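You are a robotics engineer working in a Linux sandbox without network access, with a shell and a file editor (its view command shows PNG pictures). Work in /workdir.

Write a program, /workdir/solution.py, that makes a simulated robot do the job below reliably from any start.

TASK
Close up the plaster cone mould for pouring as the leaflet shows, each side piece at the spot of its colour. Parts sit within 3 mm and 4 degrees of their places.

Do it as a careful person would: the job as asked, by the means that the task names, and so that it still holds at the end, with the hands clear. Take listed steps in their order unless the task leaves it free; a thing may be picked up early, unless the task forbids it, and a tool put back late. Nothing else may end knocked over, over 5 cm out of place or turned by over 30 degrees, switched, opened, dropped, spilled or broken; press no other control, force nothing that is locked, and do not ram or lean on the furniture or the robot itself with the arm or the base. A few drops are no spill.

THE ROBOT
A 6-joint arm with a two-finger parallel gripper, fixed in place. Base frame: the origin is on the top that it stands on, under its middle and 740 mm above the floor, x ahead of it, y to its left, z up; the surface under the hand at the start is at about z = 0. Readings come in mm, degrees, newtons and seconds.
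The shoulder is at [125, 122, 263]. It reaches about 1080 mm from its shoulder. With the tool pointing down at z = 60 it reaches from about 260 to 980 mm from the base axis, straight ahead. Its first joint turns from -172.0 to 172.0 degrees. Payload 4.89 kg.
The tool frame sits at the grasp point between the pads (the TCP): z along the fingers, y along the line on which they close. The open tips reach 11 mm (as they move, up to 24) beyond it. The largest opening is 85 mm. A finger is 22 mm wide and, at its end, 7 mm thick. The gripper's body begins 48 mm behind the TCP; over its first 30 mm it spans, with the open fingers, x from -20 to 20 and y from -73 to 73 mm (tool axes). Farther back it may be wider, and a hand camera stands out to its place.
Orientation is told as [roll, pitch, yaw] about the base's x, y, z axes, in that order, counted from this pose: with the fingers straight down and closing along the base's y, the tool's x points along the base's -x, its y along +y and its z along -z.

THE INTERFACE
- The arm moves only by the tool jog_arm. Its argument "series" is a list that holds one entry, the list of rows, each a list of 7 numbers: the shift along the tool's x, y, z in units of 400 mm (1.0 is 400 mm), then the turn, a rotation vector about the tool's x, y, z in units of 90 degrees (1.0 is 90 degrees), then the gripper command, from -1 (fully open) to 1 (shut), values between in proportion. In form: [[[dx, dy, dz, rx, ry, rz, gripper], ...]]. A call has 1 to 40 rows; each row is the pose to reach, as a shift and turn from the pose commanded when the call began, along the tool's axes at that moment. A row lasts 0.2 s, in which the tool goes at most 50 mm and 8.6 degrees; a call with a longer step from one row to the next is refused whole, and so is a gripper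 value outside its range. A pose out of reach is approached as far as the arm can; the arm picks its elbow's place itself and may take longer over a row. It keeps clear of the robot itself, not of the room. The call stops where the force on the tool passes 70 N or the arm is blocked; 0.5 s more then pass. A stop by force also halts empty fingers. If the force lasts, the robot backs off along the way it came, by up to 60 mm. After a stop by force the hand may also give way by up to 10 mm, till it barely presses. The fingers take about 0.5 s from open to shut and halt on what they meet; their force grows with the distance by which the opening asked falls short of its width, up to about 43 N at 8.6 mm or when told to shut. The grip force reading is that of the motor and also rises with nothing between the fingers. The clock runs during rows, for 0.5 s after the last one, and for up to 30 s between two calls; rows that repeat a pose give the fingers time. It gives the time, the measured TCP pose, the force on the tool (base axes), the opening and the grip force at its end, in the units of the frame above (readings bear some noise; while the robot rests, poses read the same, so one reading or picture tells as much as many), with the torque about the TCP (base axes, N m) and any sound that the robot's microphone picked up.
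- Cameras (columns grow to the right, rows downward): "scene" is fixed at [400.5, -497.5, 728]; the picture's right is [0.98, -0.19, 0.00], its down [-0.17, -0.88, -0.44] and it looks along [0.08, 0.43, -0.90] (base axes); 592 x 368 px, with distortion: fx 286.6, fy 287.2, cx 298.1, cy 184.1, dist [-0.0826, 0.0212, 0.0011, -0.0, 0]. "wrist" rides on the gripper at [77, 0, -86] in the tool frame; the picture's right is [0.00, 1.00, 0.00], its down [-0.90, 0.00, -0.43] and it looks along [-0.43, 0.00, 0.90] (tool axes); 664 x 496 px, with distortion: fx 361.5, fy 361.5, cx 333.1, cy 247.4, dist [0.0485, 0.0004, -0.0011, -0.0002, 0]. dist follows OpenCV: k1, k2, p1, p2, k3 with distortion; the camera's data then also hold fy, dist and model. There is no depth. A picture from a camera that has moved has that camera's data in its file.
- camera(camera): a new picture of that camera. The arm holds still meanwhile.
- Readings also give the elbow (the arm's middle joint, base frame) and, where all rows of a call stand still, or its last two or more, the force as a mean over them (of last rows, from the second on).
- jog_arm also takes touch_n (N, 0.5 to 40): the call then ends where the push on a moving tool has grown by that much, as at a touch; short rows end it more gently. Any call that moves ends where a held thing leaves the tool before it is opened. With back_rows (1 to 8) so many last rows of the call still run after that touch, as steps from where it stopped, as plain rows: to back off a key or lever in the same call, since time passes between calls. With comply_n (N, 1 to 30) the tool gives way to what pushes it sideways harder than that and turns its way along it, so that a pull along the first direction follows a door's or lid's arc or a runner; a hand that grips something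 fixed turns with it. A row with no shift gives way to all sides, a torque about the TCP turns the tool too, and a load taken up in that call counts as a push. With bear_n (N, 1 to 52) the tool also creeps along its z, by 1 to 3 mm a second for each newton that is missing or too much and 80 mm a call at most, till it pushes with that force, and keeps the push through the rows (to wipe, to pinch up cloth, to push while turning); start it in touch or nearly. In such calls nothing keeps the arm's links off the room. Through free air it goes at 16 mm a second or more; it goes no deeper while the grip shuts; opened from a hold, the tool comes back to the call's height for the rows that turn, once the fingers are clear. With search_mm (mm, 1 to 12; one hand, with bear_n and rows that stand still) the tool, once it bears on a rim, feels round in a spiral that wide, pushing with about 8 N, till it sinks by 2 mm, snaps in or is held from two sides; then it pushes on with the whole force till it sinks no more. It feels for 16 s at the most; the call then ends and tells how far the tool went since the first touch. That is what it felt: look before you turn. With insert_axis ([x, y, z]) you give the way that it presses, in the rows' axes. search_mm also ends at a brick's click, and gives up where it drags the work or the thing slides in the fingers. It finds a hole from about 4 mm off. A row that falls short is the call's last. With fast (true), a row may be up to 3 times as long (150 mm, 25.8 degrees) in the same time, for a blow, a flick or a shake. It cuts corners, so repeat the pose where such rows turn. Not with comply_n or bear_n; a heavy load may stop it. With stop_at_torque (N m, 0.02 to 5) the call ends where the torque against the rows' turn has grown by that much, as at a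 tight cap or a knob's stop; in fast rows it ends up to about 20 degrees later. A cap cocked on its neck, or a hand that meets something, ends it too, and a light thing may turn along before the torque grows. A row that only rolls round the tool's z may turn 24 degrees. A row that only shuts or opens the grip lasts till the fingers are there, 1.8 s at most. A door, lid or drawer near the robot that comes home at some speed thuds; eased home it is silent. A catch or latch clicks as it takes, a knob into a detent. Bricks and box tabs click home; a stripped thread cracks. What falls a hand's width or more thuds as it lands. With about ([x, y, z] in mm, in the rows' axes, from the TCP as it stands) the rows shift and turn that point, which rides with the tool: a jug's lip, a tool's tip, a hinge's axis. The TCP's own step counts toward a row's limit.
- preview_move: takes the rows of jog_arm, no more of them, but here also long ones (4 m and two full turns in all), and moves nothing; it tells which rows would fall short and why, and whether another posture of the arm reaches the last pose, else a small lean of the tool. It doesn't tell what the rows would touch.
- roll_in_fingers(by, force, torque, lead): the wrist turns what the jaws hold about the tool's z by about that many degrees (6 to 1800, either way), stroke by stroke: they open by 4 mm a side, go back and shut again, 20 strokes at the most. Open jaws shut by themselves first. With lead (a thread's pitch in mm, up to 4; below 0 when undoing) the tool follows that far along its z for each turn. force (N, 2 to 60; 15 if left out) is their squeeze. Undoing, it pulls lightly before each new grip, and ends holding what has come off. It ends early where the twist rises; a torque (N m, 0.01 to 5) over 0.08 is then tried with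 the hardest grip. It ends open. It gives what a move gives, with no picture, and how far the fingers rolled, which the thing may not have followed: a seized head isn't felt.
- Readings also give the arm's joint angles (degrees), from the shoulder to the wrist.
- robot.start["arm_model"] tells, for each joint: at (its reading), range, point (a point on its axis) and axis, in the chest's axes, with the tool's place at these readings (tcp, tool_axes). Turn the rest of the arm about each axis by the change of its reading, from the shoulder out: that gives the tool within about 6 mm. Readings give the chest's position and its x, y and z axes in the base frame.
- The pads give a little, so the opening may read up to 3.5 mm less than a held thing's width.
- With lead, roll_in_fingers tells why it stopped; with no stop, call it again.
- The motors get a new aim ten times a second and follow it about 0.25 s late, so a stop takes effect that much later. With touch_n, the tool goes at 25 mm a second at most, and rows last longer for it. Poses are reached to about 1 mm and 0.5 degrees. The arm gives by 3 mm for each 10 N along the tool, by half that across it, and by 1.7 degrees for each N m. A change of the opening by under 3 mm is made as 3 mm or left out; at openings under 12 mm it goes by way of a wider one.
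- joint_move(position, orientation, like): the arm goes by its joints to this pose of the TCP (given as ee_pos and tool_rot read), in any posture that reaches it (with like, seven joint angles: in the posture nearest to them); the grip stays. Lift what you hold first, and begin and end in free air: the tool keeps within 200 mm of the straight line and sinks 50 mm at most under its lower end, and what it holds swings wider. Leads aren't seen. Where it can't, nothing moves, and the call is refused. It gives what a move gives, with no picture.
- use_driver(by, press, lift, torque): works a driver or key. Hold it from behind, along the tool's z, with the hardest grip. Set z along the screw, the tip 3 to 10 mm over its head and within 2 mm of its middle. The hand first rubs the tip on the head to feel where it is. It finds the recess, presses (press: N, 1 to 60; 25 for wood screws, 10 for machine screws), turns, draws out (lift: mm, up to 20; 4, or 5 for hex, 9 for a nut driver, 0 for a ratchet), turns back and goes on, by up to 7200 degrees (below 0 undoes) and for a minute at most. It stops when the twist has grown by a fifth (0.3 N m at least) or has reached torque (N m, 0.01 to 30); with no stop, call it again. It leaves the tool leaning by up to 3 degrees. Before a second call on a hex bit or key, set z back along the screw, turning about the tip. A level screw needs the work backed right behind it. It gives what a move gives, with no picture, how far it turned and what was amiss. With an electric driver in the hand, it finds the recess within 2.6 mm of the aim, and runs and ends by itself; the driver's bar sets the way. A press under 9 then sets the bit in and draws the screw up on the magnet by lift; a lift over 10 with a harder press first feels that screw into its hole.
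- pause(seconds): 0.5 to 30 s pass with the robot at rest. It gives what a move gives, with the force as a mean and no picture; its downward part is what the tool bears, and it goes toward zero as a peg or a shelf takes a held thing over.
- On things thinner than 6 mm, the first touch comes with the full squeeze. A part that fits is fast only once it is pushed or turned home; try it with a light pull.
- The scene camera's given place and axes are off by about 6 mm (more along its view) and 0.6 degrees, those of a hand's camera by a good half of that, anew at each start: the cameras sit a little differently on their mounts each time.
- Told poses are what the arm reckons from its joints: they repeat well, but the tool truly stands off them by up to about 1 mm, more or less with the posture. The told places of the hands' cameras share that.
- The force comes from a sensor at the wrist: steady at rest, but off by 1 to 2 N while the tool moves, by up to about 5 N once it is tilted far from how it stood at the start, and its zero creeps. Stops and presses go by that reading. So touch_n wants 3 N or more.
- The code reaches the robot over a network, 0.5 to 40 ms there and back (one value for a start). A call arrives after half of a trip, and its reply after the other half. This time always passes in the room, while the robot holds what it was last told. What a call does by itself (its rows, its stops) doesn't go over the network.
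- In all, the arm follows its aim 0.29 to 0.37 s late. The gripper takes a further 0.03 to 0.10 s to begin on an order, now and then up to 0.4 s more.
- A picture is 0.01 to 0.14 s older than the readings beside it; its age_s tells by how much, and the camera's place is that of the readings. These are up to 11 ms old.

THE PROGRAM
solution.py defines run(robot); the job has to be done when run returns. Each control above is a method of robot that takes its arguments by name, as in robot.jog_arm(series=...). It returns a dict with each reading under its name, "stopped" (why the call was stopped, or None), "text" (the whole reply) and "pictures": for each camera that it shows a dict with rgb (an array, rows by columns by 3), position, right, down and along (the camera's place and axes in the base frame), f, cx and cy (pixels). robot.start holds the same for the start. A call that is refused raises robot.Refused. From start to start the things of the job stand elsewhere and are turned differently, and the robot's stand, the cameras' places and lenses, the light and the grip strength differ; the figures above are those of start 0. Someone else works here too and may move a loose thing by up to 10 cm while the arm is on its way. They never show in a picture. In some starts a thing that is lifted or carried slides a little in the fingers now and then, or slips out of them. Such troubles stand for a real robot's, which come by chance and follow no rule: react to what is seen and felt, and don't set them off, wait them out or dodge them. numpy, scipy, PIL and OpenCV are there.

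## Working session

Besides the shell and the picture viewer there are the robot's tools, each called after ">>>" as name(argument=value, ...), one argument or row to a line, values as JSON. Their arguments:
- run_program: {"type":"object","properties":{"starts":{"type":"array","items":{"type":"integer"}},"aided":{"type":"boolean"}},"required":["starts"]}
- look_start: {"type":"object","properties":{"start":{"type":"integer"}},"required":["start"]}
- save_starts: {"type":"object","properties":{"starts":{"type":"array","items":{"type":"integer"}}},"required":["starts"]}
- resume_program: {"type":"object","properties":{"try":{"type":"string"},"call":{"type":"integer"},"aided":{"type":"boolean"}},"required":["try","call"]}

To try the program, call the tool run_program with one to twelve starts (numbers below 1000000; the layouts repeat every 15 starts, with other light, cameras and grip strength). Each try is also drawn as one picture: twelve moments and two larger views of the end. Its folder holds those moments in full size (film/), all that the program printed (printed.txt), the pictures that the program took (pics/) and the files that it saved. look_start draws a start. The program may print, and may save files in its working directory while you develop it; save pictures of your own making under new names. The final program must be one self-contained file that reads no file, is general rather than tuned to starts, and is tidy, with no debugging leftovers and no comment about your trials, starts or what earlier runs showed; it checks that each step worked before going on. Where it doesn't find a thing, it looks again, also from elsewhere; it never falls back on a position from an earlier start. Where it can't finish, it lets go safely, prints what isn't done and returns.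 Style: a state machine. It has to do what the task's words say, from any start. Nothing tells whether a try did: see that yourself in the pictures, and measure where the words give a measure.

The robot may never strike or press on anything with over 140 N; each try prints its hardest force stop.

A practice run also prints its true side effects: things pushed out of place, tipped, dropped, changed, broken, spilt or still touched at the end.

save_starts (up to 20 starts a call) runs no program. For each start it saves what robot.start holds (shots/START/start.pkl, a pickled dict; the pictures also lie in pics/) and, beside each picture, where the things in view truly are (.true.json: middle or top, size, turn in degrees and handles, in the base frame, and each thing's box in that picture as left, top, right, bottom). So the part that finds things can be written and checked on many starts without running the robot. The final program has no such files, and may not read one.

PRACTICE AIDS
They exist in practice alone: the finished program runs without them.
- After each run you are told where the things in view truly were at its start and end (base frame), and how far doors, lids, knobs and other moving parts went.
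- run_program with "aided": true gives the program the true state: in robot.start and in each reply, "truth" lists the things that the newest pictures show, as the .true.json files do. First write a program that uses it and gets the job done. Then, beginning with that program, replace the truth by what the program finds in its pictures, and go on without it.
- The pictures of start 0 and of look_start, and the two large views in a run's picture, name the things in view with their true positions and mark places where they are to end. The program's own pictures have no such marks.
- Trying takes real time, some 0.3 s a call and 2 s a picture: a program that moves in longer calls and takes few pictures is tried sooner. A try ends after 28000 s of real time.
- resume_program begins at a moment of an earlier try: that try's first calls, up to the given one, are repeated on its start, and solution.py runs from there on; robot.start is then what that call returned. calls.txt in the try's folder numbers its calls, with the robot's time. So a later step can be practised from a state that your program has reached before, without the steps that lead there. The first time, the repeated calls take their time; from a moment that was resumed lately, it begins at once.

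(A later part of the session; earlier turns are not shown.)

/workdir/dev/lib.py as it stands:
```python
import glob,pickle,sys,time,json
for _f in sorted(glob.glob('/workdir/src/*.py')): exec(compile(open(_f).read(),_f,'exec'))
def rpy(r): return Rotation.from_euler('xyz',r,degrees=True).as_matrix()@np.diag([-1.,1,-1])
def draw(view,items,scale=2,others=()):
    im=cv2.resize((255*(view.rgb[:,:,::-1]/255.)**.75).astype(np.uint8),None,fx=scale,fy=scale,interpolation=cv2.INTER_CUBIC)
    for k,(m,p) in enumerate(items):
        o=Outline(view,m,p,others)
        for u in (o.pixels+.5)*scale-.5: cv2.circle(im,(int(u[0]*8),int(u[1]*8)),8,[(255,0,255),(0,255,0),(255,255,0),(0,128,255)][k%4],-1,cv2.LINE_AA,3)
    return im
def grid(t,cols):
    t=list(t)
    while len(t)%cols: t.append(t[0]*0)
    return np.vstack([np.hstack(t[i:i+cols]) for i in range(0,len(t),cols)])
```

```bash
cd /workdir; cat src/78_scout.py src/80_job.py
```

```text
# ---------------------------------------------------------------- looking for things

class Scout:
    """Takes the camera over the table to find things."""

    def __init__(self, pilot):
        self.pilot, self.arm, self.world = pilot, pilot.arm, pilot.world
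        cells = self.arm.shoulder * (1, 1, 0) + disc_grid(1000, 50)
        self.cells = cells[(cells[:, 0] > -250) & (Relief([self.world.stand]).highest(cells, 65) == 0)]
        self.covered = np.zeros(len(self.cells), bool)

    def look_round(self, swing, tilt):
        """Views to all sides from high over the table, with the hand tilted sideways."""
        arm, views = self.arm, []
        arm.go(shifted(arm.tool, Z * max(0, 430 - arm.tool[2, 3])))
        for roll in (-90, 0, 90, 165):
            arm.follow(arm.swept(arm.tool, arm.tool_at([swing, 520, 480, 0, tilt, roll])))
            views.append(arm.look())
        return views

    def look_at_leaflet(self):
        """A view of the whole leaflet from its front, taken without swinging the shoulder past it."""
        arm, camera, leaflet = self.arm, self.arm.camera, self.world.leaflet
        corners, front = carry(leaflet.pose, leaflet.mesh.corners), leaflet.pose[:3, :3] @ unit([0, -1, 1])

        def fault(tool):
            lens = tool @ camera.mount
            local = carry(inverse(lens), corners)
            pixels = local[:, :2] / np.maximum(local[:, 2:], 1) * camera.focal + camera.centre
            spread = np.abs(pixels / camera.size / (0.5, 0.42) - 1).max()
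            return (max(spread, 0.8) + angle_between(lens[:3, 3] - leaflet.middle, front) / 150
                    + length(lens[:3, 3] - leaflet.middle) / 3000)

        arm.go(shifted(arm.tool, Z * max(0, 430 - arm.tool[2, 3])))
        postures = itertools.product([arm.posture_of(arm.tool)[0]], (400, 520, 640), (440, 560), (-30, 0, 30),
                                     (-40, -20, 0, 20, 40), range(-165, 166, 15))
        arm.follow(arm.swept(arm.tool, min(filter(arm.reaches, map(arm.tool_at, postures)), key=fault)))
        return arm.look()

    def search_in(self, view, wanted, effort):
        """Looks in a view for all that is missing, and harder for the wanted things."""
        world = self.world
        for thing in (world.foot, *world.parts, *world.clutter):
            if not thing.sure:
                world.find(thing, view)
        for thing in wanted:
            if not thing.sure and (effort or not thing.period):
                world.find(thing, view, 1)
        shown = [view.shows(self.cells + offset, [world.stand, world.leaflet])
                 for offset in (Z * 95, X * 35, X * -35, Y * 35, Y * -35)]
        self.covered |= np.all(shown, axis=0) & (length(self.cells - view.eye) < 680)

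    def sweep(self, wanted, focus, effort=0):
        """Looks the table over, outwards from focus, till the wanted things and all that stands
        between them have been seen."""
        world, cells = self.world, self.cells
        remoteness = length((cells - focus) @ world.leaflet.pose[:3, :3] * (0.55, 1, 0))
        from_leaflet = np.abs(carry(inverse(world.leaflet.pose), cells)[:, :2]) - (210, 96)
        passed = (from_leaflet < 40).all(axis=1) | (remoteness > 620)
        while True:
            left = ~self.covered & ~passed
            if all(thing.sure for thing in wanted):
                left &= (world.outside()(cells) < 70) | (from_leaflet < (150, 0)).all(axis=1)
            if not left.any():
                return all(thing.sure for thing in wanted)
            first = cells[np.where(left, remoteness, math.inf).argmin()]
            passed |= length(cells - first) < 75
            view = self.pilot.look_at(cells[left & (length(cells - first) < 260)].mean(axis=0), 450)
            if view:
                self.search_in(view, wanted, effort)

    def views_of(self, point, distance, sides, slope=65):
        """Views of a point from several sides, counted from the robot's."""
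        outward = bearing(point - self.arm.shoulder)
        views = (self.pilot.look_at(point, distance, outward + side, slope) for side in sides)
        return (view for view in views if view)

    def confirm(self, thing):
        """Fixes the pose of a thing from three sides, and tells whether they all bear it out."""
        seen = self.world.measure(thing, list(self.views_of(thing.middle, 260, (-100, 0, 100))))
        if seen.score > FOUND:
            self.world.put(thing, seen.pose)
        else:
            thing.lose()
        return thing.sure

    def update(self, *excepted):
        """Looks for the things that were seen to have left their places, and forgets those that
        have gone."""
        for thing in self.world.besides(*self.world.mould, *excepted):
            if not thing.sure:
                place = thing.place
                if not any(self.world.find(thing, view, 0, [place]) for view in self.views_of(place, 400, (0, 120), 75)):
                    thing.lose()

    def hunt(self, thing):
        """Looks for a thing where it was last seen, from several sides, and then all over the table."""
        world = self.world
        if thing.place is not None:
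            place = thing.place
            for k, view in enumerate(self.views_of(place, 380, (0, 100, -100, 180, 50), 75)):
                world.review(view, thing)
                for effort in range(2 if k < 2 else 3):
                    if world.find(thing, view, effort, [place]) and (stands_on_table(thing.pose) or self.confirm(thing)):
                        return True
            thing.lose()
        for _ in range(2):
            self.covered[:] = False
            focus = carry(world.leaflet.pose, WORK_AREA) if thing.place is None else thing.place
            if self.sweep([thing], focus, 1) and self.confirm(thing):
                return True
        return False


# ---------------------------------------------------------------- the job

IN_PLACE = (2.3, 3.0)                               # mm and degrees
MOST_TRIES, MOST_TROUBLES = 12, 40
State = enum.Enum("State", "FIND_LEAFLET SURVEY MAKE_ROOM CALIBRATE INSPECT CHOOSE LOCATE PLAN PICK CARRY PLACE "
                           "RECOVER TIDY DONE")


class Job:
    """The state machine. Each state has a method of its name that does one step, checks it and
    returns the next state; a step that fails raises Halted, which leads to RECOVER."""

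    def __init__(self, robot):
        self.arm, self.world = Arm(robot), World()
        self.pilot = Pilot(self.arm, self.world)
        self.scout = Scout(self.pilot)
        self.checkpoint = State.FIND_LEAFLET        # where to go on after a trouble
        self.leaflet_way = []                       # the poses through which the leaflet goes back
        self.part = self.move = None
        self.hold = None                            # the held part's pose in the tool frame
        self.trail = []                             # its poses since it was picked up
        self.tries, self.grips_failed = collections.Counter(), collections.Counter()

    def run(self):
        state, troubles = State.FIND_LEAFLET, 0
        while state is not State.DONE and troubles < MOST_TROUBLES + 5:
            try:
                state = getattr(self, state.name.lower())()
            except Halted as trouble:
                print(f"{state.name.lower()}: {trouble}")
                troubles += 1
                if troubles >= MOST_TROUBLES:
                    self.checkpoint = State.TIDY
                state = State.RECOVER
        missing = [part.name for part in self.world.parts if not part.seated]
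        print(f"Not done: {', '.join(missing)} not in place." if missing else "The mould is closed.")

    @staticmethod
    def give_up(reason):
        print(f"Giving up: {reason}.")
        return State.TIDY

    # ---- getting ready

    def find_leaflet(self):
        """Looks round for the leaflet, and then straight at it till that bears its pose out."""
        world, leaflet = self.world, self.world.leaflet
        swing = self.arm.posture_of(self.arm.tool)[0]
        for more, tilt in ((0, 20), (0, 40), (0, -20), (40, 0), (80, 0), (-30, 0)):
            views = self.scout.look_round(np.clip(swing + more, -105, 115), tilt)
            if world.find_leaflet(views):
                for _ in range(3):
                    before = leaflet.middle
                    views.append(self.scout.look_at_leaflet())
                    if world.find_leaflet(views) and length(leaflet.middle - before) < 30:
                        world.footings += [carry(leaflet.pose, (x, -60, 0))[:2] for x in (-200, 200)]
                        self.checkpoint = State.SURVEY
                        return State.SURVEY
        return self.give_up("the leaflet is not to be seen")

    def survey(self):
        """Looks over the table round the leaflet and, once the arm has room, for all the parts."""
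        world, focus = self.world, carry(self.world.leaflet.pose, WORK_AREA)
        self.scout.sweep([], focus)
        if self.tries[world.leaflet] < 3 and self.pilot.room_for_leaflet():
            return State.MAKE_ROOM
        self.scout.sweep([world.foot, *world.parts], focus)
        return State.CALIBRATE

    def make_room(self):
        """Moves the leaflet aside if the arm's shoulder would brush it."""
        way = self.pilot.room_for_leaflet()
        self.tries[self.world.leaflet] += 1
        if way and self.tries[self.world.leaflet] < 6:
            self.leaflet_way = self.leaflet_way or [way[0], self.world.leaflet.pose]
            self.move_leaflet(way)
        return self.checkpoint

    def move_leaflet(self, way):
        """Takes the leaflet by its top edge through some poses, just clear of the table."""
        arm, pilot, world, leaflet = self.arm, self.pilot, self.world, self.world.leaflet
        grip = min(leaflet.grips, key=lambda g: g.cost + sum(pilot.strain(p @ g.tool) for p in (leaflet.pose, *way)))
        arm.asked_opening = 60
        pilot.travel(backed(leaflet.pose @ grip.tool, 70))
        if arm.feel(leaflet.pose @ grip.tool, 8, 8):
            arm.set_fingers(grip.squeeze)
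            lifted = [shifted(pose, Z * 3) for pose in (leaflet.pose, *way)]
            for pose in (*lifted, way[-1]):
                if not arm.feel(pose @ grip.tool, 20, 6):
                    break
            leaflet.put(levelled(leaflet.mesh, arm.tool @ inverse(grip.tool)))
            arm.set_fingers(60)
        arm.go(backed(arm.tool, 70))
        views = list(self.scout.views_of(leaflet.middle, 480, [30]))
        seen = world.measure(leaflet, views)
        if seen.score > DOUBTFUL:
            leaflet.put(seen.pose)
        else:
            world.find_leaflet(views + [self.scout.look_at_leaflet()])

    def calibrate(self):
        """Finds how the camera sits on the hand from views of the foot from all sides."""
        world, foot = self.world, self.world.foot
        if not foot.sure and not self.scout.hunt(foot):
            return self.give_up("the foot is not to be seen")
        views = [view for side, distance, slope in ((-135, 290, 70), (-45, 260, 60), (45, 330, 75), (135, 270, 62))
                 for view in self.scout.views_of(foot.middle + Z * 12, distance, [side], slope)]
        if min(world.measure(foot, [view]).score for view in views or [self.arm.look()]) < DOUBTFUL:
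            foot.sure = False
            raise Halted("the foot is not where it was")
        foot.put(fit(foot.mesh, foot.pose, views, ON_TABLE, (12, *FAR), world.screens(foot), calibrate=True))
        self.checkpoint = State.INSPECT
        return State.CHOOSE

    # ---- one part after the other

    def inspect(self):
        """Checks the foot and the parts on it from two sides. The hoop vouches for the parts within it."""
        world, foot = self.world, self.world.foot
        if not foot.sure and not self.scout.hunt(foot):
            return self.give_up("the foot is not to be seen")
        views = list(self.scout.views_of(carry(foot.pose, world.shape_of(foot).middle + Z * 15), 280, (-70, 70), 62))
        seen = world.measure(foot, views)
        if seen.score < DOUBTFUL:
            foot.sure = False
            raise Halted("the foot is not where it was")
        world.put(foot, seen.pose)
        for part in world.mould[:0:-1]:
            spun = foot.pose @ part.seat @ frame(axes=turn(Z * bearing((inverse(foot.pose) @ part.pose)[:3, 0])))
            seen = world.measure(part, views, FAR[2:], SETTLED, spun)
            if seen.share > 0.3:
                part.put(seen.pose)
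                part.sure = seen.score > DOUBTFUL
                part.seated = seen.score > FOUND and (world.error_of(part) < IN_PLACE).all()
            if part.seated and part.name == "hoop":
                break
        world.review(views[-1])
        return State.CHOOSE

    def choose(self):
        self.part = next((part for part in self.world.parts if not part.seated), None)
        return State.LOCATE if self.part else State.TIDY

    def locate(self):
        world, part, scout = self.world, self.part, self.scout
        if part.sure and stands_on_table(part.pose):
            for view in scout.views_of(part.middle, 340, [0], 75):
                world.review(view)
                scout.search_in(view, [], 0)
                seen = world.best_turn(part, world.measure(part, [view]), [view])
                if seen.score > FOUND:
                    part.put(seen.pose)
        elif part.sure:
            scout.confirm(part)
        if not part.sure and not scout.hunt(part):
            return self.give_up(f"the {part.name} is not to be seen")
        scout.update(part)
        part.seated = (world.error_of(part) < IN_PLACE).all()
        return State.CHOOSE if part.seated else State.PLAN

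    def plan(self):
        """Chooses a move to the part's place or, if no grip allows that, to a better pose on the table."""
        part, pilot = self.part, self.pilot
        self.tries[part] += 1
        if self.tries[part] > MOST_TRIES:
            return self.give_up(f"the {part.name} does not get into its place")
        if not part.period:
            part.put(unspun(part.pose))
        seats = [pilot.seat_goals(part)]
        parkings = [pilot.parking_goals(part, tilt) for tilt in (0, 70, 90) if tilt < max(1, tilt_of(part.pose) - 30)]
        for choices, margin, spare in ((seats, 10, 18), (seats, 3, 18), (parkings, 10, 18), (parkings, 3, 18),
                                       (seats, 1.5, 10), (parkings, 1.5, 10)):
            for goals in choices:
                for move in itertools.islice(pilot.moves(part, goals, margin, spare, self.grips_failed), 4):
                    if pilot.way_to(backed(part.pose @ move.grip.tool, 100)) and self.route(move, inverse(move.grip.tool)):
                        self.move = move
                        return State.PICK
        print(f"plan: no way is found to take the {part.name}")
        self.tries[part] += 3
        part.sure = False
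        return State.MAKE_ROOM

    def route(self, move, hold):
        goal = move.base.pose @ shifted(move.target, move.stages[0])
        return Route(self.pilot, self.part, hold, move.grip.width, goal).poses()

    def pick(self):
        """Closes in on the part with two looks on the way, and grips it."""
        arm, world, part, grip = self.arm, self.world, self.part, self.move.grip
        depth, planned = grip_depth(part.mesh, grip), part.middle
        self.grips_failed[id(grip)] += 1
        arm.asked_opening = self.move.opening
        for back, go in ((depth + 75, self.pilot.travel), (depth + 10, arm.go)):
            go(backed(part.pose @ grip.tool, back))
            view = arm.look()
            seen = world.measure(part, [view])
            if seen.score < DOUBTFUL or length(carry(seen.pose, part.mesh.middle) - planned) > 8:
                part.sure = False
                raise Halted(f"the {part.name} is not where it was")
            part.put(seen.pose)
            if world.review(view, part):
                return State.PLAN
        if not arm.feel(part.pose @ grip.tool, 6, 8):
            raise Halted(f"the fingers met something on their way to the {part.name}")
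        arm.settle(part.pose @ grip.tool, 0.6)
        self.hold, self.trail = inverse(arm.tool) @ part.pose, [part.pose]
        arm.set_fingers(grip.squeeze)
        self.watch()
        self.grips_failed[id(grip)] -= 1
        return State.CARRY

    def watch(self):
        """Takes a view of the held part and renews its pose in the hand. Halts if the hold has failed."""
        arm, part = self.arm, self.part
        view, sightings = arm.look(), []
        part.put(view.tool @ self.hold)
        for slide, swing in ((0, 0), (7, 0), (14, 0), (4, 10), (4, -10), (22, 0), (8, 22), (8, -22)):
            guess = view.tool @ frame(Z * slide, turn(Y * swing)) @ self.hold
            seen = self.world.measure(part, [view], FAR, LOOSE, guess)
            sightings.append(seen._replace(score=seen.score - 0.05 * bool(sightings)))
            if sightings[-1].score > SEEN_IN_HAND or sightings[0].share < 0.15:
                break
        best = max(sightings, key=lambda seen: seen.score)
        if sightings[0].share >= 0.15:
            part.sure = best.score > DOUBTFUL
            if not part.sure:
                raise Halted(f"the {part.name} has left the hand")
            part.put(best.pose)
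            self.hold = inverse(view.tool) @ part.pose
        if not -4.5 < arm.opening - self.move.grip.width < 4:
            raise Halted(f"the {part.name} is not gripped well")
        return view

    def has_slid(self):
        off = self.hold @ self.move.grip.tool
        return off[2, 3] > 0.4 * grip_depth(self.part.mesh, self.move.grip) or length(rotvec_of(off)) > 10

    def carry(self):
        """Carries the part in short legs, and looks after each at it and at what lies ahead."""
        arm, part = self.arm, self.part
        way = self.route(self.move, self.hold)
        if way is None:
            raise Halted(f"there is no way for the {part.name}")
        for leg in np.split(np.array(way), range(5, len(way) - 3, LEG)):
            self.trail += list(leg)
            tools = list(leg @ inverse(self.hold))
            arm.follow(straight(arm.tool, tools[0]) + tools[1:], 16)
            view = self.watch()
            if self.has_slid() and self.world.is_over_bare_table(part, part.pose):
                raise Halted(f"the {part.name} has slid in the fingers")
            if self.world.review(view, part):
                return State.CARRY
        return State.PLACE

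    def tool_for(self, offset):
        return self.move.base.pose @ shifted(self.move.target, offset) @ inverse(self.hold)

    def approach(self, stage):
        """Goes to a stage, and renews the poses of the held part and of the mould from one and the same view."""
        world, foot = self.world, self.world.foot
        if not self.arm.feel(self.tool_for(stage), 10, 8):
            raise Halted(f"the {self.part.name} met something on its way in")
        view = self.watch()
        if self.move.base is foot:
            seen = world.measure(foot, [view], FAR[2:], STEADY)
            if seen.score < DOUBTFUL:
                foot.sure = False
                raise Halted("the foot is not where it was")
            world.put(foot, seen.pose)

    def place(self):
        """Brings the part in by its stages and down till it rests, and lets go of it."""
        arm, part, move = self.arm, self.part, self.move
        seating = move.base is self.world.foot
        for stage in move.stages[:-1]:
            self.approach(stage)
            self.trail.append(part.pose)
        for nudge in (0 * X, 0 * X, X, -X, Y, -Y):
            self.approach(move.stages[-1])
            self.trail.append(part.pose)
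            above = move.stages[-1] + nudge
            arm.settle(self.tool_for(above))
            arm.feel(self.tool_for(above * (1, 1, 0) - Z * (3 if seating else 12)), 6, 3)
            self.watch()
            if not seating or (inverse(move.base.pose @ move.target) @ part.pose)[2, 3] < 1.8:
                self.let_go()
                part.seated = seating
                return State.INSPECT if seating else State.LOCATE
        raise Halted(f"the {part.name} does not go home")

    def let_go(self):
        arm = self.arm
        arm.set_fingers(max(arm.opening, self.move.grip.width) + 12)
        self.hold = None
        self.draw_back(grip_depth(self.part.mesh, self.move.grip) + 25)

    def draw_back(self, distance):
        """Draws the hand back along the fingers or, where the arm can't do that, upwards."""
        arm = self.arm
        goals = (backed(arm.tool, distance), shifted(arm.tool, Z * distance))
        arm.run_along([next(filter(arm.reaches, goals), goals[1])], 15)

    # ---- troubles and the end

    def recover(self):
        """Sets down what is still held, and takes the hand clear."""
        arm, part = self.arm, self.part
        if self.hold is None:
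            arm.set_fingers(max(arm.asked_opening, arm.opening, 30))
            self.draw_back(60 * (arm.tool[2, 3] < 330))
            return self.checkpoint
        if arm.opening > arm.asked_opening + 1 or part.sure:
            self.set_down()
        part.put(arm.tool @ self.hold)
        part.sure = False
        self.let_go()
        return self.checkpoint

    def set_down(self):
        """Lowers the held part: into its place if it is almost there, else onto the bare table,
        back along the way that it came."""
        arm, world, part = self.arm, self.world, self.part
        trail, self.trail = self.trail, []
        if not (world.error_of(part) < (6, 6)).all():
            while trail and not world.is_over_bare_table(part, arm.tool @ self.hold):
                arm.go(trail[-3:][0] @ inverse(self.hold), 16)
                del trail[-3:]
            upright = shifted(levelled(part.mesh, arm.tool @ self.hold), Z * CARRY_HEIGHT) @ inverse(self.hold)
            if (tilt_of(arm.tool @ self.hold) < 35 and arm.reaches(upright)
                    and self.pilot.gap(upright, arm.opening, world.besides(part)) > 3):
                arm.go(upright, 12)
        lowest = min(carry(arm.tool @ self.hold, part.mesh.corners)[:, 2].min(), arm.tool[2, 3] - 20)
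        arm.feel(shifted(arm.tool, -Z * (lowest + 3)), 5)

    def tidy(self):
        """Puts the leaflet back and lifts the hand clear."""
        arm, way = self.arm, self.leaflet_way
        self.checkpoint = State.TIDY
        for _ in range(3):
            if way and length((way[-1] - self.world.leaflet.pose)[:2, 3]) > 12:
                self.move_leaflet(way)
        arm.run_along([shifted(arm.tool, Z * max(0, 330 - arm.tool[2, 3]))], 40)
        return State.DONE


def run(robot):
    Job(robot).run()
```

```bash
cd /workdir; cat dev/wrap.py; ls dev; cat runs/027_start150/log.txt | head -150
```

```text
# ================= dev wrapper
import pickle, time, traceback
_TN={'foot':'mould foot','tip insert':'mould tip insert','red piece':'red spotted mould piece','blue piece':'blue spotted mould piece','yellow piece':'yellow spotted mould piece','green piece':'green spotted mould piece','hoop':'mould hoop','cover':'mould cover','funnel':'pouring funnel','leaflet':'leaflet','block':'drilled block'}
STOP_AT=None
def run(robot):
    np.set_printoptions(suppress=True,linewidth=200,precision=1)
    F=open('log.txt','w',buffering=1); S={'n':0,'t':0,'truth':{},'force':None}; shots={}
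    def L(*a): print(f"[{S['n']:3d} {S['t']:5.0f}s]",*a,file=F)
    class Proxy:
        start=robot.start; Refused=robot.Refused
        def jog_arm(s,**k):
            r=robot.jog_arm(**k); S['n']+=1; S['t']=r['t']; S['force']=r['wrist_force']
            if r['stopped']: L('   stop:',r['stopped'][:70],np.array(r['ee_pos']),np.array(r['wrist_force']))
            elif 'short' in r['text'] or 'sound' in r['text']: L('   text:',[l for l in r['text'].split('\n') if 'short' in l or 'sound' in l],np.array(r['ee_pos']),np.array(r['joint angles']))
            return r
        def camera(s,**k):
            r=robot.camera(**k); S['n']+=1
            for t in r.get('truth') or []: S['truth'][t['name']]=t
            p=r['pictures']['wrist']
            shots[S['n']]=dict(pic={k:v for k,v in p.items() if k!='rgb'},ee=job.arm.tool[:3,3].copy(),w=job.arm.opening,truth=r.get('truth'),
                mount=job.arm.camera.mount.copy(),white=job.arm.camera.white.copy(),hold=job.hold,part=job.part and job.part.name,
                poses=[(t.pose,t.sure,getattr(t,'seated',False)) for t in job.world.things])
            return r
    job=Job(Proxy()); W=job.world
    def d(p): return f'{p[:3,3]} {rotvec_of(p)}'
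    def tr(t):
        x=S['truth'].get(_TN.get(t.name)); return f" true {x['centre']} {x['yaw']} {x.get('tilt')}" if x else ''
    def desc(t): return f'{t.name} {t.middle} yaw {bearing(t.pose[:3,0]):.1f} tilt {tilt_of(t.pose):.1f}'+tr(t) if t.pose is not None else f'{t.name} none'
    def hook(cls,name,after,before=None):
        f=cls.__dict__[name] if isinstance(cls,type) else globals()[name]
        def g(*a,**k):
            b=before(*a,**k) if before else None
            try: r=f(*a,**k)
            except Halted as e:
                if not getattr(e,'logged',0): L('  HALT in',name,':',e); e.logged=1
                raise
            try:
                if after: after(r,b,*a,**k)
            except Exception as e: L('   (log error)',name,repr(e))
            return r
        if isinstance(cls,type): setattr(cls,name,g)
        else: globals()[name]=g
    for st in State:
        if st.name!='DONE': hook(Job,st.name.lower(),None,lambda j,st=st:L(st.name,j.part.name if j.part else '',f'cpu {time.process_time():.0f}'))
    hook(World,'search',lambda r,b,w,t,v,e,h=():r.score>.4 and L(f'   search {t.name} e{e} {r.score:.2f} {carry(r.pose,t.mesh.middle)} tilt {tilt_of(r.pose):.0f}',tr(t)))
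    hook(World,'review',lambda r,b,w,v,*x:[L('   review:',desc(t),t.sure) for t,(p,s) in zip(w.things,b) if t.pose is not p or t.sure!=s],lambda w,*a:[(t.pose,t.sure) for t in w.things])
    hook(World,'find_leaflet',lambda r,b,w,v:L('   leaflet',r,desc(w.leaflet)))
    hook(Pilot,'look_at',lambda r,b,p,t,*a:L('   look_at',t,a[:1],'NONE' if r is None else job.arm.posture_of(r.tool).round()))
    hook(Job,'move_leaflet',lambda r,b,j,g:L('   slid',desc(W.leaflet),'goal',g[-1][:3,3]))
    hook(Job,'calibrate',lambda r,b,j:(L('   mount',d(inverse(j.arm.camera.told_mount)@j.arm.camera.mount)),[L('      ',desc(t)) for t in W.things if t.pose is None or 'cone' in t.name]))
    M={'all':[]}
    def ms(r,b,w,t,v,*a):
        M['all'].append(r)
        import sys
        caller=sys._getframe(2).f_code.co_name
        if caller in('watch','review','approach','best_turn','<listcomp>') or t.pose is None: return
        off=f' off {d(inverse(W.foot.pose@t.seat)@r.pose)}' if getattr(t,'seated',0) else ''
        L(f'   measure {t.name} n{len(v)} {r.score:.2f} sh {r.share:.2f} moved {carry(r.pose,t.mesh.middle)-t.middle}{off}',tr(t))
    hook(World,'measure',ms)
    hook(Job,'plan',lambda r,b,j:L('   move',j.move.base.name,desc(j.part),'pick',j.arm.posture_of(j.part.pose@j.move.grip.tool).round(),'put',j.arm.posture_of(j.move.base.pose@j.move.target@j.move.grip.tool).round(),'open',round(j.move.opening),'cost',j.move.grip.cost))
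    _w=Job.watch
    def watch(j):
        M['all']=[]
        try: return _w(j)
        finally: L(f"   watch {'/'.join(f'{m.score:.2f}' for m in M['all'])} sh {M['all'][0].share:.2f} w {j.arm.opening:.1f} hold {d(j.hold@j.move.grip.tool)} low {carry(j.part.pose,j.part.mesh.corners)[:,2].min():.1f} at {j.part.middle}",tr(j.part),'Fz',S['force'][2])
    Job.watch=watch
    hook(Job,'approach',lambda r,b,j,st:L(f"   align {M['all'][-1].score:.2f} sh {M['all'][-1].share:.2f} foot moved {d(inverse(b)@W.foot.pose)} part off {d(inverse(j.move.base.pose@j.move.target)@j.part.pose)}"),lambda j,st:W.foot.pose)
    hook(Job,'let_go',None,lambda j:L(f"   let go, off {d(inverse(j.move.base.pose@j.move.target)@j.part.pose)}"))
    Job.give_up=staticmethod(lambda r,f=Job.give_up:(L('GIVE UP',r),f(r))[1])
    if STOP_AT: setattr(Job,STOP_AT,lambda j:(L('   all:'),[L('      ',desc(t)) for t in W.things[1:]],State.DONE)[2])
    try: job.run()
    except Exception as e: L(traceback.format_exc()); print('CRASH',repr(e))
    finally:
        L('END',f'cpu {time.process_time():.0f}'); pickle.dump(dict(shots=shots,start={k:robot.start[k] for k in ('ee_pos','tool_rot','pictures')}),open('shots.pkl','wb')); F.close()
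base.py
cal0.py
cal0b.py
cal0c.py
cal0d.py
cal1.py
cal1b.py
crop.py
ex1.py
ex2.py
ex3.py
ex4.py
ex5.py
ex6.py
img
jb.py
job1.py
job2.py
job3.py
job4.py
job5.py
lib.py
m0.npy
m13.npy
mont.py
mz.npy
ov.py
poses.pkl
r1.py
r2.py
rv.py
sf.py
shapefit.py
shapefit2.py
shapefit3.py
shapefit4.py
shapefitb.py
shapefitc.py
shapefitd.py
slips.py
sv.py
sv2.py
t10.py
t11.py
t12.py
t13.py
t14.py
t15.py
t16.py
t17.py
t18.py
t19.py
t19.txt
t20.py
t21.py
t22.py
t23.py
t24.py
t25.py
t26.py
t27.py
t28.py
t29.py
t30.py
t6.py
t7.py
t8.py
t9.py
tones.npy
wrap.py
[  0     0s] FIND_LEAFLET  cpu 1
[  9    13s]    leaflet True leaflet [437.4 -30.8 132.6] yaw 8.2 tilt 0.1
[ 14    28s]    leaflet True leaflet [438.4 -29.5 133.5] yaw 7.9 tilt 0.2
[ 14    28s] SURVEY  cpu 5
[ 16    34s]    look_at [785.1 -25.    0. ] (450,) [ -15.  768.  309.    5.   -3. -154.]
[ 16    34s]    search tip insert e0 0.83 [ 771.2 -203.8   12. ] tilt 0  true [771.0, -205.0, 12.0] -60.0 0
[ 16    34s]    search yellow piece e0 0.71 [ 690.7 -258.3   47.6] tilt 0  true [690.0, -259.0, 48.0] -152.0 0
[ 16    34s]    search funnel e0 0.90 [ 602.7 -260.9   31. ] tilt 0  true [602.0, -262.0, 31.0] 98.0 0
[ 16    34s]    search plaster cone e0 0.97 [870.5  -9.4  48.6] tilt 0 
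[ 16    34s]    search plaster cone e0 0.95 [970.2  40.1  48.6] tilt 0 
[ 18    46s]    look_at [ 501.8 -220.8    0. ] (450,) [ -44.  534.  307.    6.   -2. -165.]
[ 18    46s]    search foot e0 0.75 [ 436.1 -411.8   19.1] tilt 0  true [436.0, -413.0, 18.0] -173.0 0
[ 18    46s]    search red piece e0 0.78 [ 269.5 -303.9   47.6] tilt 0  true [269.0, -304.0, 48.0] -79.0 0
[ 18    46s]    search green piece e0 0.72 [ 290.3 -434.3   47.6] tilt 0  true [290.0, -435.0, 48.0] -153.0 0
[ 21    58s]    look_at [ 266.8 -323.3    0. ] (450,) [-59. 235. 279.   6.  -4.  41.]
[ 21    58s]    search blue piece e0 0.62 [ 595.1 -443.    47.6] tilt 0  true [596.0, -445.0, 48.0] -45.0 0
[ 23    63s]    look_at [ 617.2 -457.1    0. ] (450,) [-47. 657. 308.  -5.   4.  33.]
[ 23    63s]    search cover e0 0.65 [ 926.  -333.2   18.1] tilt 0  true [926.0, -334.0, 18.0] -109.0 0
[ 23    63s]    search block e0 0.82 [ 769.7 -433.6   16. ] tilt 0  true [770.0, -435.0, 16.0] 0.0 0
[ 25    66s]    look_at [ 872.6 -368.8    0. ] (450,) [-31. 826. 309.  -5.   3.  29.]
[ 27    69s]    look_at [860.1 100.    0. ] (450,) [ -1. 735. 310.  -5.   2.  19.]
[ 27    69s] MAKE_ROOM  cpu 24
[ 38    90s]    look_at [507.5 -19.6 132.5] (480,) [ -5. 276. 437.   6.  -3.  35.]
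[ 38    90s]    measure leaflet n1 0.67 sh 0.94 moved [-1.2  1.   0.3]  true [507.0, -20.0, 133.0] 8.0 0
[ 38    90s]    slid leaflet [506.3 -18.6 132.8] yaw 7.8 tilt 0.2 true [507.0, -20.0, 133.0] 8.0 0 goal [507.4 -19.5   0.9]
[ 38    90s] SURVEY  cpu 25
[ 40    94s]    look_at [ 760.1 -475.     0. ] (450,) [-41. 789. 309.  -4.   4.  39.]
[ 43   100s]    look_at [ 260.1 -125.     0. ] (450,) [ -75.  233.  308.    5.   -3. -155.]
[ 45   105s]    look_at [ 382.3 -675.     0. ] (450,) [ -76.  792.  308.    5.   -3. -156.]
[ 48   113s]    look_at [  24.2 -509.4    0. ] (450,) [-108.  431.  309.   -6.    2.   12.]
[ 48   113s]    search hoop e0 0.76 [  91.5 -401.4    9.1] tilt 0  true [91.0, -403.0, 9.0] -49.0 0
[ 48   113s] CALIBRATE  cpu 28
[ 50   117s]    look_at [ 436.1 -411.8   31.1] (290,) [-60. 546. 189.   3.   5. 120.]
[ 52   120s]    look_at [ 436.1 -411.8   31.1] (260,) [-55. 488. 151.   5.  -4.  44.]
[ 54   124s]    look_at [ 436.1 -411.8   31.1] (330,) [-64. 526. 227.  -3.  -5. -63.]
[ 56   126s]    look_at [ 436.1 -411.8   31.1] (270,) [ -67.  607.  158.   -6.    3. -147.]
[ 56   126s]    measure foot n1 0.64 sh 1.00 moved [-0.3  0.2 -0.5]  true [436.0, -413.0, 18.0] -173.0 0
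[ 56   126s]    measure foot n1 0.77 sh 1.00 moved [-1.1 -0.  -1.4]  true [436.0, -413.0, 18.0] -173.0 0
[ 56   126s]    measure foot n1 0.61 sh 1.00 moved [-1.  -0.4 -0.2]  true [436.0, -413.0, 18.0] -173.0 0
[ 56   126s]    measure foot n1 0.82 sh 1.00 moved [-0.1 -0.4 -1. ]  true [436.0, -413.0, 18.0] -173.0 0
[ 56   126s]    mount [2.8 4.4 3.1] [-0.3 -0.6 -0. ]
[ 56   126s]        plaster cone [870.5  -9.4  48.6] yaw 2.0 tilt 0.0
[ 56   126s]        plaster cone [970.2  40.1  48.6] yaw -1.3 tilt 0.0
[ 56   126s] CHOOSE  cpu 29
[ 56   126s] LOCATE tip insert cpu 29
[ 58   131s]    look_at [ 771.2 -203.8   12. ] (340,) [-27. 698. 217.  -6.  -0.  -7.]
[ 58   131s]    measure tip insert n1 0.82 sh 1.00 moved [-0.5 -0.4  0. ]  true [771.0, -205.0, 12.0] -60.0 0
[ 58   131s] PLAN tip insert cpu 30
[ 58   131s]    move foot tip insert [ 770.7 -204.1   12. ] yaw 1.3 tilt 0.0 true [771.0, -205.0, 12.0] -60.0 0 pick [-26. 727.  13.  -0.  -0. -28.] put [-62. 541.  34.  -0.   0. -23.] open 48 cost 0
[ 58   131s] PICK tip insert cpu 31
[ 60   134s]    measure tip insert n1 0.77 sh 1.00 moved [ 0.1  0.3 -0. ]  true [771.0, -205.0, 12.0] -60.0 0
[ 60   134s]    review: yellow piece [ 689.7 -257.9   47.9] yaw -152.2 tilt 0.1 true [690.0, -259.0, 48.0] -152.0 0 True
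[ 62   135s]    measure tip insert n1 0.71 sh 1.00 moved [-0.1  0.2  0.1]  true [771.0, -205.0, 12.0] -60.0 0
[ 66   139s]    watch 0.75 sh 0.85 w 29.5 hold [ 0.3  0.5 -1.2] [-0.3  1.  -0.2] low 0.9 at [ 770.  -203.2   13.2]  true [771.0, -204.0, 12.0] -60.0 0 Fz 1.6
[ 66   139s] CARRY tip insert cpu 31
[ 68   140s]    watch 0.76 sh 0.84 w 29.5 hold [ 0.3  0.4 -1.3] [-0.6  1.3 -0.1] low 12.6 at [ 766.  -198.4   24.9]  true [767.0, -200.0, 24.0] -60.0 0 Fz 0.2
[ 70   142s]    watch 0.74 sh 0.84 w 29.5 hold [ 0.2  0.5 -1.2] [-0.3  1.5  0.3] low 13.1 at [ 710.8 -155.1   25.3]  true [712.0, -156.0, 24.0] -64.0 1 Fz 0.4
[ 72   144s]    watch 0.77 sh 0.85 w 29.5 hold [ 0.2  0.5 -1.2] [-0.1  1.6  0.1] low 12.6 at [ 645.7 -169.8   24.8]  true [646.0, -171.0, 24.0] -68.0 1 Fz -0.1
[ 74   146s]    watch 0.80 sh 0.81 w 29.5 hold [ 0.2  0.6 -1.2] [0.2 1.6 0. ] low 13.2 at [ 580.3 -178.1   25.4]  true [581.0, -179.0, 24.0] -74.0 1 Fz 0.0
[ 76   148s]    watch 0.73 sh 0.85 w 29.5 hold [ 0.   0.4 -0.9] [-0.3  1.6  0.1] low 12.7 at [ 538.4 -211.3   24.9]  true [539.0, -213.0, 24.0] -78.0 1 Fz 0.8
[ 78   149s]    watch 0.78 sh 0.81 w 29.5 hold [-0.   0.5 -0.9] [-0.   1.5  0.1] low 12.4 at [ 505.6 -243.7   24.5]  true [506.0, -245.0, 24.0] -81.0 1 Fz -0.2
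[ 80   151s]    watch 0.75 sh 0.80 w 29.5 hold [ 0.3  0.5 -1.2] [0.2 1.3 0.4] low 13.6 at [ 455.  -284.1   25.7]  true [455.0, -285.0, 24.0] -86.0 2 Fz -0.7
[ 82   153s]    watch 0.86 sh 0.81 w 29.5 hold [ 0.1  0.5 -1.1] [0.1 1.8 0.4] low 49.2 at [ 435.9 -323.1   61.4]  true [436.0, -324.0, 61.0] -90.0 1 Fz 0.5
[ 84   155s]    watch 0.87 sh 0.80 w 29.5 hold [-0.2  0.5 -0.5] [0.1 1.4 0.4] low 49.7 at [ 435.8 -389.2   61.8]  true [436.0, -390.0, 61.0] -91.0 2 Fz 0.2
[ 86   156s]    watch 0.82 sh 0.81 w 29.5 hold [-0.2  0.5 -0.6] [-0.2  1.5  0.3] low 48.5 at [ 435.7 -412.    60.7]  true [436.0, -413.0, 60.0] -91.0 1 Fz 0.0
[ 86   156s] PLACE tip insert cpu 33
[ 88   157s]    watch 0.82 sh 0.81 w 29.5 hold [-0.1  0.5 -0.7] [-0.1  1.4  0.3] low 48.8 at [ 435.7 -412.2   60.9]  true [436.0, -413.0, 60.0] -91.0 1 Fz 0.1
[ 88   157s]    align 0.90 sh 0.73 foot moved [-0.2  0.3 -0.2] [-0.1 -0.1  0. ] part off [-0.1  0.1 28.3] [ 0.  -0.3  0.1]
[ 90   158s]    watch 0.80 sh 0.85 w 29.5 hold [ 0.1  0.5 -1. ] [-0.1  1.5  0.1] low 32.9 at [ 435.9 -411.9   44.9]  true [436.0, -413.0, 44.0] -92.0 1 Fz 0.3
[ 90   158s]    align 0.89 sh 0.67 foot moved [-0.4 -0.1 -0.2] [-0. -0.  0.] part off [-0.4  0.  12.5] [ 0.1 -0.1 -0.2]
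[ 95   164s]    stop: stopped in row 6: the force on the tool changed by as much as was aske [ 435.5 -412.5   54.8] [-0.2  1.4  1. ]
[ 96   164s]    watch 0.77 sh 0.74 w 29.5 hold [-0.9  0.4  0.4] [-0.1  0.7 -0.2] low 19.7 at [ 436.7 -412.9   31.9]  true [436.0, -413.0, 32.0] -92.0 1 Fz 1.0
[ 96   164s]    let go, off [ 1.1 -0.2 -0.5] [ 0.  -0.9  0.1]
[ 98   167s] INSPECT tip insert cpu 33
[100   170s]    look_at [ 436.2 -412.2   37.4] (280,) [-52. 514. 173.   3.  -6.  67.]
[102   175s]    look_at [ 436.2 -412.2   37.4] (280,) [-72. 515. 172.  -1.   7. -92.]
[102   175s]    measure foot n2 0.74 sh 1.00 moved [-0.7  0.1  0.2]  true [436.0, -413.0, 18.0] -173.0 0
[102   175s]    measure tip insert n2 0.90 sh 0.88 moved [-0.4  0.5  0.5] off [-0.1  0.3 -0. ] [ -0.    0.  135.1]  true [436.0, -414.0, 32.0] -92.0 0
[102   175s] CHOOSE tip insert cpu 34
[102   175s] LOCATE red piece cpu 34
[104   178s]    look_at [ 269.5 -303.9   47.6] (340,) [-79. 311. 252.  -6.  -1. -19.]
[104   178s]    measure red piece n1 0.74 sh 1.00 moved [0.4 0.5 0.1]  true [269.0, -304.0, 48.0] -79.0 0
[104   178s] PLAN red piece cpu 34
[104   178s]    move foot red piece [ 269.9 -303.3   47.7] yaw -78.9 tilt 0.0 true [269.0, -304.0, 48.0] -79.0 0 pick [ -75.  352.   64.   -0.   -0. -131.] put [-65. 549.  92.  -0.   0. -27.] open 54 cost 0
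[104   178s] PICK red piece cpu 34
[106   183s]    measure red piece n1 0.76 sh 1.00 moved [-0.4  0.5  0.1]  true [269.0, -304.0, 48.0] -79.0 0
[108   184s]    measure red piece n1 0.72 sh 1.00 moved [0.1 0.1 0. ]  true [269.0, -304.0, 48.0] -79.0 0
[112   189s]    watch 0.72 sh 0.84 w 35.5 hold [0.1 1.3 0.3] [0.6 0.3 0.8] low 0.4 at [ 269.1 -302.6   48.2]  true [269.0, -304.0, 48.0] -80.0 0 Fz 2.6
[112   189s] CARRY red piece cpu 35
[114   190s]    watch 0.73 sh 0.84 w 35.5 hold [0.1 1.3 0.4] [0.5 0.3 0.8] low 12.3 at [ 274.5 -311.3   60.1]  true [275.0, -313.0, 60.0] -80.0 1 Fz -2.0
[116   192s]    watch 0.71 sh 0.85 w 35.5 hold [0.  1.4 0.4] [0.6 0.2 0.8] low 26.2 at [ 300.3 -337.9   73.9]  true [300.0, -340.0, 74.0] -99.0 0 Fz -2.6
[116   192s]    review: green piece [ 289.6 -432.9   48. ] yaw -153.6 tilt 0.2 true [290.0, -435.0, 48.0] -153.0 0 True
[118   194s]    watch 0.62/0.39/0.09/0.62/0.62/0.09/0.28/0.09 sh 0.84 w 35.5 hold [0.  1.3 0.4] [0.6 0.1 0.8] low 49.3 at [ 327.2 -358.7   97. ]  true [327.0, -360.0, 97.0] -120.0 0 Fz -2.9
[118   194s]    review: green piece [ 290.1 -433.3   47.9] yaw -153.5 tilt 0.2 true [290.0, -435.0, 48.0] -153.0 0 True
[120   196s]    watch 0.67 sh 0.85 w 35.5 hold [-0.   1.3  0.5] [0.6 0.2 0.9] low 50.0 at [ 354.2 -390.    97.5]  true [354.0, -391.0, 97.0] -146.0 0 Fz -2.0
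[122   197s]    watch 0.60/0.42/0.34/0.47/0.35/0.07/0.27/0.11 sh 0.84 w 35.5 hold [0.2 1.3 0.3] [0.6 0.1 1. ] low 50.1 at [ 378.3 -422.6   97.8]  true [377.0, -423.0, 98.0] -171.0 1 Fz -1.6
[122   197s]    review: green piece [ 290.6 -434.    47.5] yaw -153.5 tilt 0.1 true [290.0, -435.0, 48.0] -153.0 0 True
[124   199s]    watch 0.58/0.58/0.17/0.41/0.30/0.09/0.27/0.10 sh 0.85 w 35.5 hold [-0.   1.3  0.5] [0.6 0.1 0.8] low 46.3 at [ 397.7 -455.3   94. ]  true [397.0, -456.0, 94.0] -173.0 1 Fz -1.8
[124   199s] PLACE red piece cpu 36
[126   200s]    watch 0.60/0.60/0.10/0.43/0.27/0.07/0.29/0.08 sh 0.84 w 35.5 hold [0.1 1.3 0.5] [0.7 0.2 0.9] low 46.4 at [ 397.3 -455.3   94. ]  true [397.0, -456.0, 94.0] -173.0 1 Fz -1.8
[126   200s]    align 0.81 sh 0.67 foot moved [-0.7  0.4 -0.1] [-0.  0. -0.] part off [20.8 19.4 18. ] [-0.1  0.1  0. ]
[128   203s]    watch 0.68 sh 0.85 w 35.5 hold [0.1 1.4 0.4] [0.4 0.2 0.8] low 40.7 at [ 413.  -437.2   88.5]  true [412.0, -438.0, 88.0] -173.0 1 Fz -1.5
[128   203s]    align 0.76 sh 0.67 foot moved [ 0.1 -0.4  0.1] [-0.  0. -0.] part off [ 2.9  3.2 12.5] [-0.2  0.3  0.1]
[130   204s]    watch 0.71 sh 0.85 w 35.5 hold [0.1 1.3 0.5] [0.6 0.2 0.9] low 40.3 at [ 415.1 -434.    88.1]  true [415.0, -435.0, 88.0] -174.0 0 Fz -1.7
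[130   204s]    align 0.66 sh 0.67 foot moved [0.3 0.1 0.1] [-0.  0. -0.] part off [ 0.3  0.5 11.8] [-0.2 -0.2 -0.5]
[132   206s]    stop: stopped in row 5: the force on the tool changed by as much as was aske [ 411.  -444.1  113.8] [-0.4  1.7 -1.6]
[133   206s]    watch 0.50/0.50/0.08/0.61/0.50/0.08/0.33/0.08 sh 0.78 w 35.5 hold [0.1 1.4 0.3] [0.6 0.6 0.8] low 28.4 at [ 415.3 -434.1   76.2]  true [415.0, -435.0, 76.0] -173.0 0 Fz -1.6
[133   206s]    let go, off [0.2 0.3 0.1] [-0.4 -0.   0.1]
[135   210s] INSPECT red piece cpu 38
[137   213s]    look_at [ 435.7 -412.2   77.3] (280,) [-52. 513. 213.   3.  -6.  68.]
[139   218s]    look_at [ 435.7 -412.2   77.3] (280,) [-73. 514. 212.  -1.   7. -93.]
[139   218s]    measure foot n2 0.71 sh 1.00 moved [-0.1  0.1  0.1]  true [436.0, -413.0, 18.0] -173.0 0
[139   218s]    measure red piece n2 0.77 sh 0.95 moved [-0.   0.5  0. ] off [ 0.4 -0.1 -0.1] [-0.  -0.1  0.4]  true [415.0, -435.0, 76.0] -173.0 0
[139   218s]    measure tip insert n2 0.80 sh 0.74 moved [ 0.2 -0.2  0. ] off [-0.3  0.5  0. ] [ -0.    0.  135.1]  true [436.0, -414.0, 32.0] -92.0 0
[139   218s]    review: blue piece [ 596.  -444.9   47.6] yaw -45.5 tilt 0.0 true [596.0, -445.0, 48.0] -45.0 0 True
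[139   218s] CHOOSE red piece cpu 39
[139   218s] LOCATE blue piece cpu 39
[141   221s]    look_at [ 596.  -444.9   47.6] (340,) [-52. 656. 252.  -6.  -1. -12.]
[141   221s]    review: yellow piece [ 690.6 -258.8   47.7] yaw -152.8 tilt 0.0 true [690.0, -259.0, 48.0] -152.0 0 True
[141   221s]    measure blue piece n1 0.80 sh 1.00 moved [-0.3  0.2  0. ]  true [596.0, -445.0, 48.0] -45.0 0
[141   221s] PLAN blue piece cpu 39
[141   221s]    move foot blue piece [ 595.8 -444.7   47.6] yaw -45.2 tilt 0.0 true [596.0, -445.0, 48.0] -45.0 0 pick [-50. 683.  64.  -0.   0. -50.] put [-60. 580.  93.  -0.   0.  68.] open 54 cost 0
[141   221s] PICK blue piece cpu 39
[143   223s]    measure blue piece n1 0.75 sh 1.00 moved [-0.1  0.3  0.2]  true [596.0, -445.0, 48.0] -45.0 0
[145   224s]    measure blue piece n1 0.68 sh 1.00 moved [ 0.3  0.  -0.1]  true [596.0, -445.0, 48.0] -45.0 0
[149   229s]    watch 0.70 sh 0.80 w 35.5 hold [-0.4 -0.4  0.2] [-0.3 -0.1 -0.1] low 0.0 at [ 596.  -444.1   47.8]  true [596.0, -445.0, 48.0] -44.0 0 Fz 3.4
[149   229s] CARRY blue piece cpu 40
[151   230s]    watch 0.79 sh 0.79 w 35.5 hold [-0.4 -0.3  0.2] [-0.2  0.  -0.2] low 12.4 at [ 594.1 -440.4   60.2]  true [594.0, -441.0, 60.0] -44.0 0 Fz -1.8
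[153   233s]    watch 0.22/0.75 sh 0.79 w 30.0 hold [-3.  -2.7 15.1] [-0.   0.4  2.5] low -0.3 at [ 582.8 -427.7   47.4]  true [582.0, -428.0, 48.0] -68.0 0 Fz 3.5
[153   233s]   HALT in carry : the blue piece is not gripped well
[153   233s] RECOVER blue piece cpu 40
[155   236s]    stop: stopped in row 4: the force on the tool changed by as much as was aske [ 587.  -419.3  100. ] [-0.5  1.6 -1.7]
[155   236s]    let go, off [-131.7   60.6  -29.2] [ -0.7   0.2 105.4]
[157   239s] INSPECT blue piece cpu 40
[159   242s]    look_at [ 435.6 -412.2   77.4] (280,) [-52. 513. 213.   3.  -6.  67.]
[161   247s]    look_at [ 435.6 -412.2   77.4] (280,) [-72. 514. 213.  -1.   7. -93.]
[161   247s]    measure foot n2 0.72 sh 1.00 moved [-0.1 -0.1 -0.3]  true [436.0, -413.0, 18.0] -173.0 0
[161   247s]    measure red piece n2 0.76 sh 0.95 moved [ 0. -0.  0.] off [ 0.4 -0.1 -0.1] [-0.  -0.1  0.5]  true [415.0, -435.0, 76.0] -173.0 0
[161   247s]    measure tip insert n2 0.78 sh 0.74 moved [-0.1 -0.   0. ] off [-0.2  0.5  0. ] [ -0.    0.  135.1]  true [436.0, -414.0, 32.0] -92.0 0
[161   247s]    review: blue piece [ 582.2 -426.8   47.6] yaw -68.7 tilt 0.0 true [582.0, -427.0, 48.0] -68.0 0 True
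[161   247s] CHOOSE blue piece cpu 41
[161   247s] LOCATE blue piece cpu 41
[163   250s]    look_at [ 582.2 -426.8   47.6] (340,) [-52. 632. 252.  -6.  -0. -12.]
[163   250s]    measure blue piece n1 0.81 sh 1.00 moved [0.2 0.4 0.1]  true [582.0, -427.0, 48.0] -68.0 0
[163   250s] PLAN blue piece cpu 41
[163   250s]    move foot blue piece [ 582.4 -426.4   47.7] yaw -67.8 tilt 0.0 true [582.0, -427.0, 48.0] -68.0 0 pick [-50. 663.  64.  -0.   0. -27.] put [-60. 580.  92.  -0.   0.  68.] open 54 cost 0
[163   250s] PICK blue piece cpu 42
[165   252s]    measure blue piece n1 0.76 sh 1.00 moved [0.  0.2 0. ]  true [582.0, -427.0, 48.0] -68.0 0
[167   254s]    measure blue piece n1 0.68 sh 1.00 moved [ 0.1 -0.  -0. ]  true [582.0, -427.0, 48.0] -68.0 0
[171   259s]    watch 0.71 sh 0.80 w 35.5 hold [-0.3 -0.3  0.1] [-0.3 -0.1 -0.3] low -0.1 at [ 582.4 -426.6   47.6]  true [582.0, -427.0, 48.0] -68.0 0 Fz 0.7
```

```bash
cd /workdir; cat dev/jb.py; cat dev/rv.py; ls runs/027_start150 runs/027_start150/pics | head -30; ls runs; python -c "import pyflakes" ; python -c "import pycodestyle"; nproc; df -h /workdir | tail -1; du -sh runs
```

```text
from rv import *
class _R: pass
def job_at(run,n):
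    r=Run(run); n=min(r.shots,key=lambda k:abs(k-n)); s=int(r.dir.split('start')[-1])
    rb=_R(); rb.start=pickle.load(open(f'/workdir/shots/{s%15}/start.pkl','rb'))
    J=Job(rb); r.W=J.world; v=r.view(n); W=r.world(n); J.arm.camera=r.cam; J.arm.tool=v.tool; x=r.shots[n]; J.arm.opening=x['w']; J.hold=x['hold']
    if x['part']: J.part=r.thing(x['part'])
    W0=[p for p,_,_ in r.shots[min(k for k in r.shots if r.shots[k]['part'])]['poses']] if x['part'] else [t.pose for t in W.things]
    W.footings+=[carry(p,t.mesh.middle)[:2] for t,p in zip(W.things,W0) if p is not None]+[carry(W.leaflet.pose,(x,-60,0))[:2] for x in (-200,200)]
    return r,J,v
"""replay helpers: python rv.py <run> idx... -> img/z.png with the believed poses drawn"""
from lib import *
from PIL import Image
np.set_printoptions(suppress=True,linewidth=200,precision=1)
class Run:
    def __init__(s,run):
        s.dir=run if run.startswith('/') else glob.glob(f'/workdir/runs/{run}*')[0]
        D=pickle.load(open(s.dir+'/shots.pkl','rb')); s.shots=D['shots']; st=D['start']
        s.cam=Camera(st['pictures']['wrist'],frame(st['ee_pos'],rpy(st['tool_rot']))); s.W=World()
        s.files=sorted(glob.glob(s.dir+'/pics/*_wrist.png'))
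    def view(s,n):
        x=s.shots[n]; p=dict(x['pic']); p['rgb']=np.array(Image.open(s.files[1+sorted(s.shots).index(n)]).convert('RGB'))
        s.cam.mount=x['mount'].copy(); s.cam.white=x['white'].copy()
        return View(s.cam,p,x['ee'],x['w'])
    def world(s,n):
        for t,(p,sure,seated) in zip(s.W.things,s.shots[n]['poses']):
            t.pose=p; t.sure=sure
            if p is not None: t.place=t.middle
            if isinstance(t,Part): t.seated=seated
        return s.W
    def thing(s,name): return next(t for t in s.W.things if t.name.startswith(name))
    def picture(s,n,scale=1,plain=False):
        v=s.view(n); W=s.world(n); x=s.shots[n]
        if x['hold'] is not None: s.thing(x['part']).put(v.tool@x['hold'])
        im=cv2.resize((255*(v.rgb[:,:,::-1]/255.)**.75).astype(np.uint8),None,fx=scale,fy=scale,interpolation=cv2.INTER_CUBIC)
        for k,t in enumerate([] if plain else W.besides(W.stand)):
            o=Outline(v,t.mesh,t.pose,[u for u in W.besides(t) if u.sure])
            for u in (o.pixels+.5)*scale-.5: cv2.circle(im,(int(u[0]*8),int(u[1]*8)),5,[(255,0,255),(0,255,0),(255,255,0),(0,128,255)][k%4] if t.sure else (0,0,255),-1,cv2.LINE_AA,3)
        cv2.putText(im,f"{n} {x['part']}",(5,20),0,.6,(0,255,255),2)
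        return im
if __name__=='__main__':
    r=Run(sys.argv[1]); plain='-p' in sys.argv; idx=[int(a) for a in sys.argv[2:] if a!='-p']
    idx=[min(r.shots,key=lambda k:abs(k-n)) for n in idx]
    cv2.imwrite('/workdir/dev/img/z.png',grid([r.picture(n,1 if len(idx)>1 else 2,plain) for n in idx],1 if len(idx)==1 else 2 if len(idx)<5 else 3))
runs/027_start150:
calls.txt
film
film.png
log.txt
pics
printed.txt
shots.pkl
solution.py

runs/027_start150/pics:
000_scene.json
000_scene.png
000_wrist.json
000_wrist.png
003_wrist.json
003_wrist.png
006_wrist.json
006_wrist.png
008_wrist.json
008_wrist.png
011_wrist.json
011_wrist.png
018_wrist.json
018_wrist.png
021_wrist.json
021_wrist.png
024_wrist.json
024_wrist.png
028_wrist.json
002_start1
003_start0
004_start0
005_start0
006_start13
007_start12
008_start0
008_start14
008_start4
009_start1
010_start1
011_start1
011_start16
011_start3
011_start31
012_start1
013_start1
013_start3
013_start31
013_start46
014_start105
014_start107
014_start108
014_start109
014_start110
014_start111
014_start112
015_start113
015_start114
015_start115
015_start116
015_start117
015_start118
015_start119
016_start0
017_start0
018_start1
018_start12
018_start13
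018_start3
019_start3
020_start1
021_start120
021_start122
021_start124
021_start125
021_start126
021_start127
021_start128
021_start129
021_start13
021_start130
021_start131
021_start3
022_start128
022_start13
022_start131
022_start3
023_start122
023_start124
023_start125
023_start126
023_start127
023_start128
024_start7
025_start3
026_start126
026_start129
026_start130
026_start134
026_start136
027_start126
027_start129
027_start130
027_start134
027_start136
027_start150
2
/dev/vda        252G  5.2G   76G   7% /
3.6G	runsTraceback (most recent call last):
  File "<string>", line 1, in <module>
    import pyflakes
ModuleNotFoundError: No module named 'pyflakes'
Traceback (most recent call last):
  File "<string>", line 1, in <module>
    import pycodestyle
ModuleNotFoundError: No module named 'pycodestyle'
```

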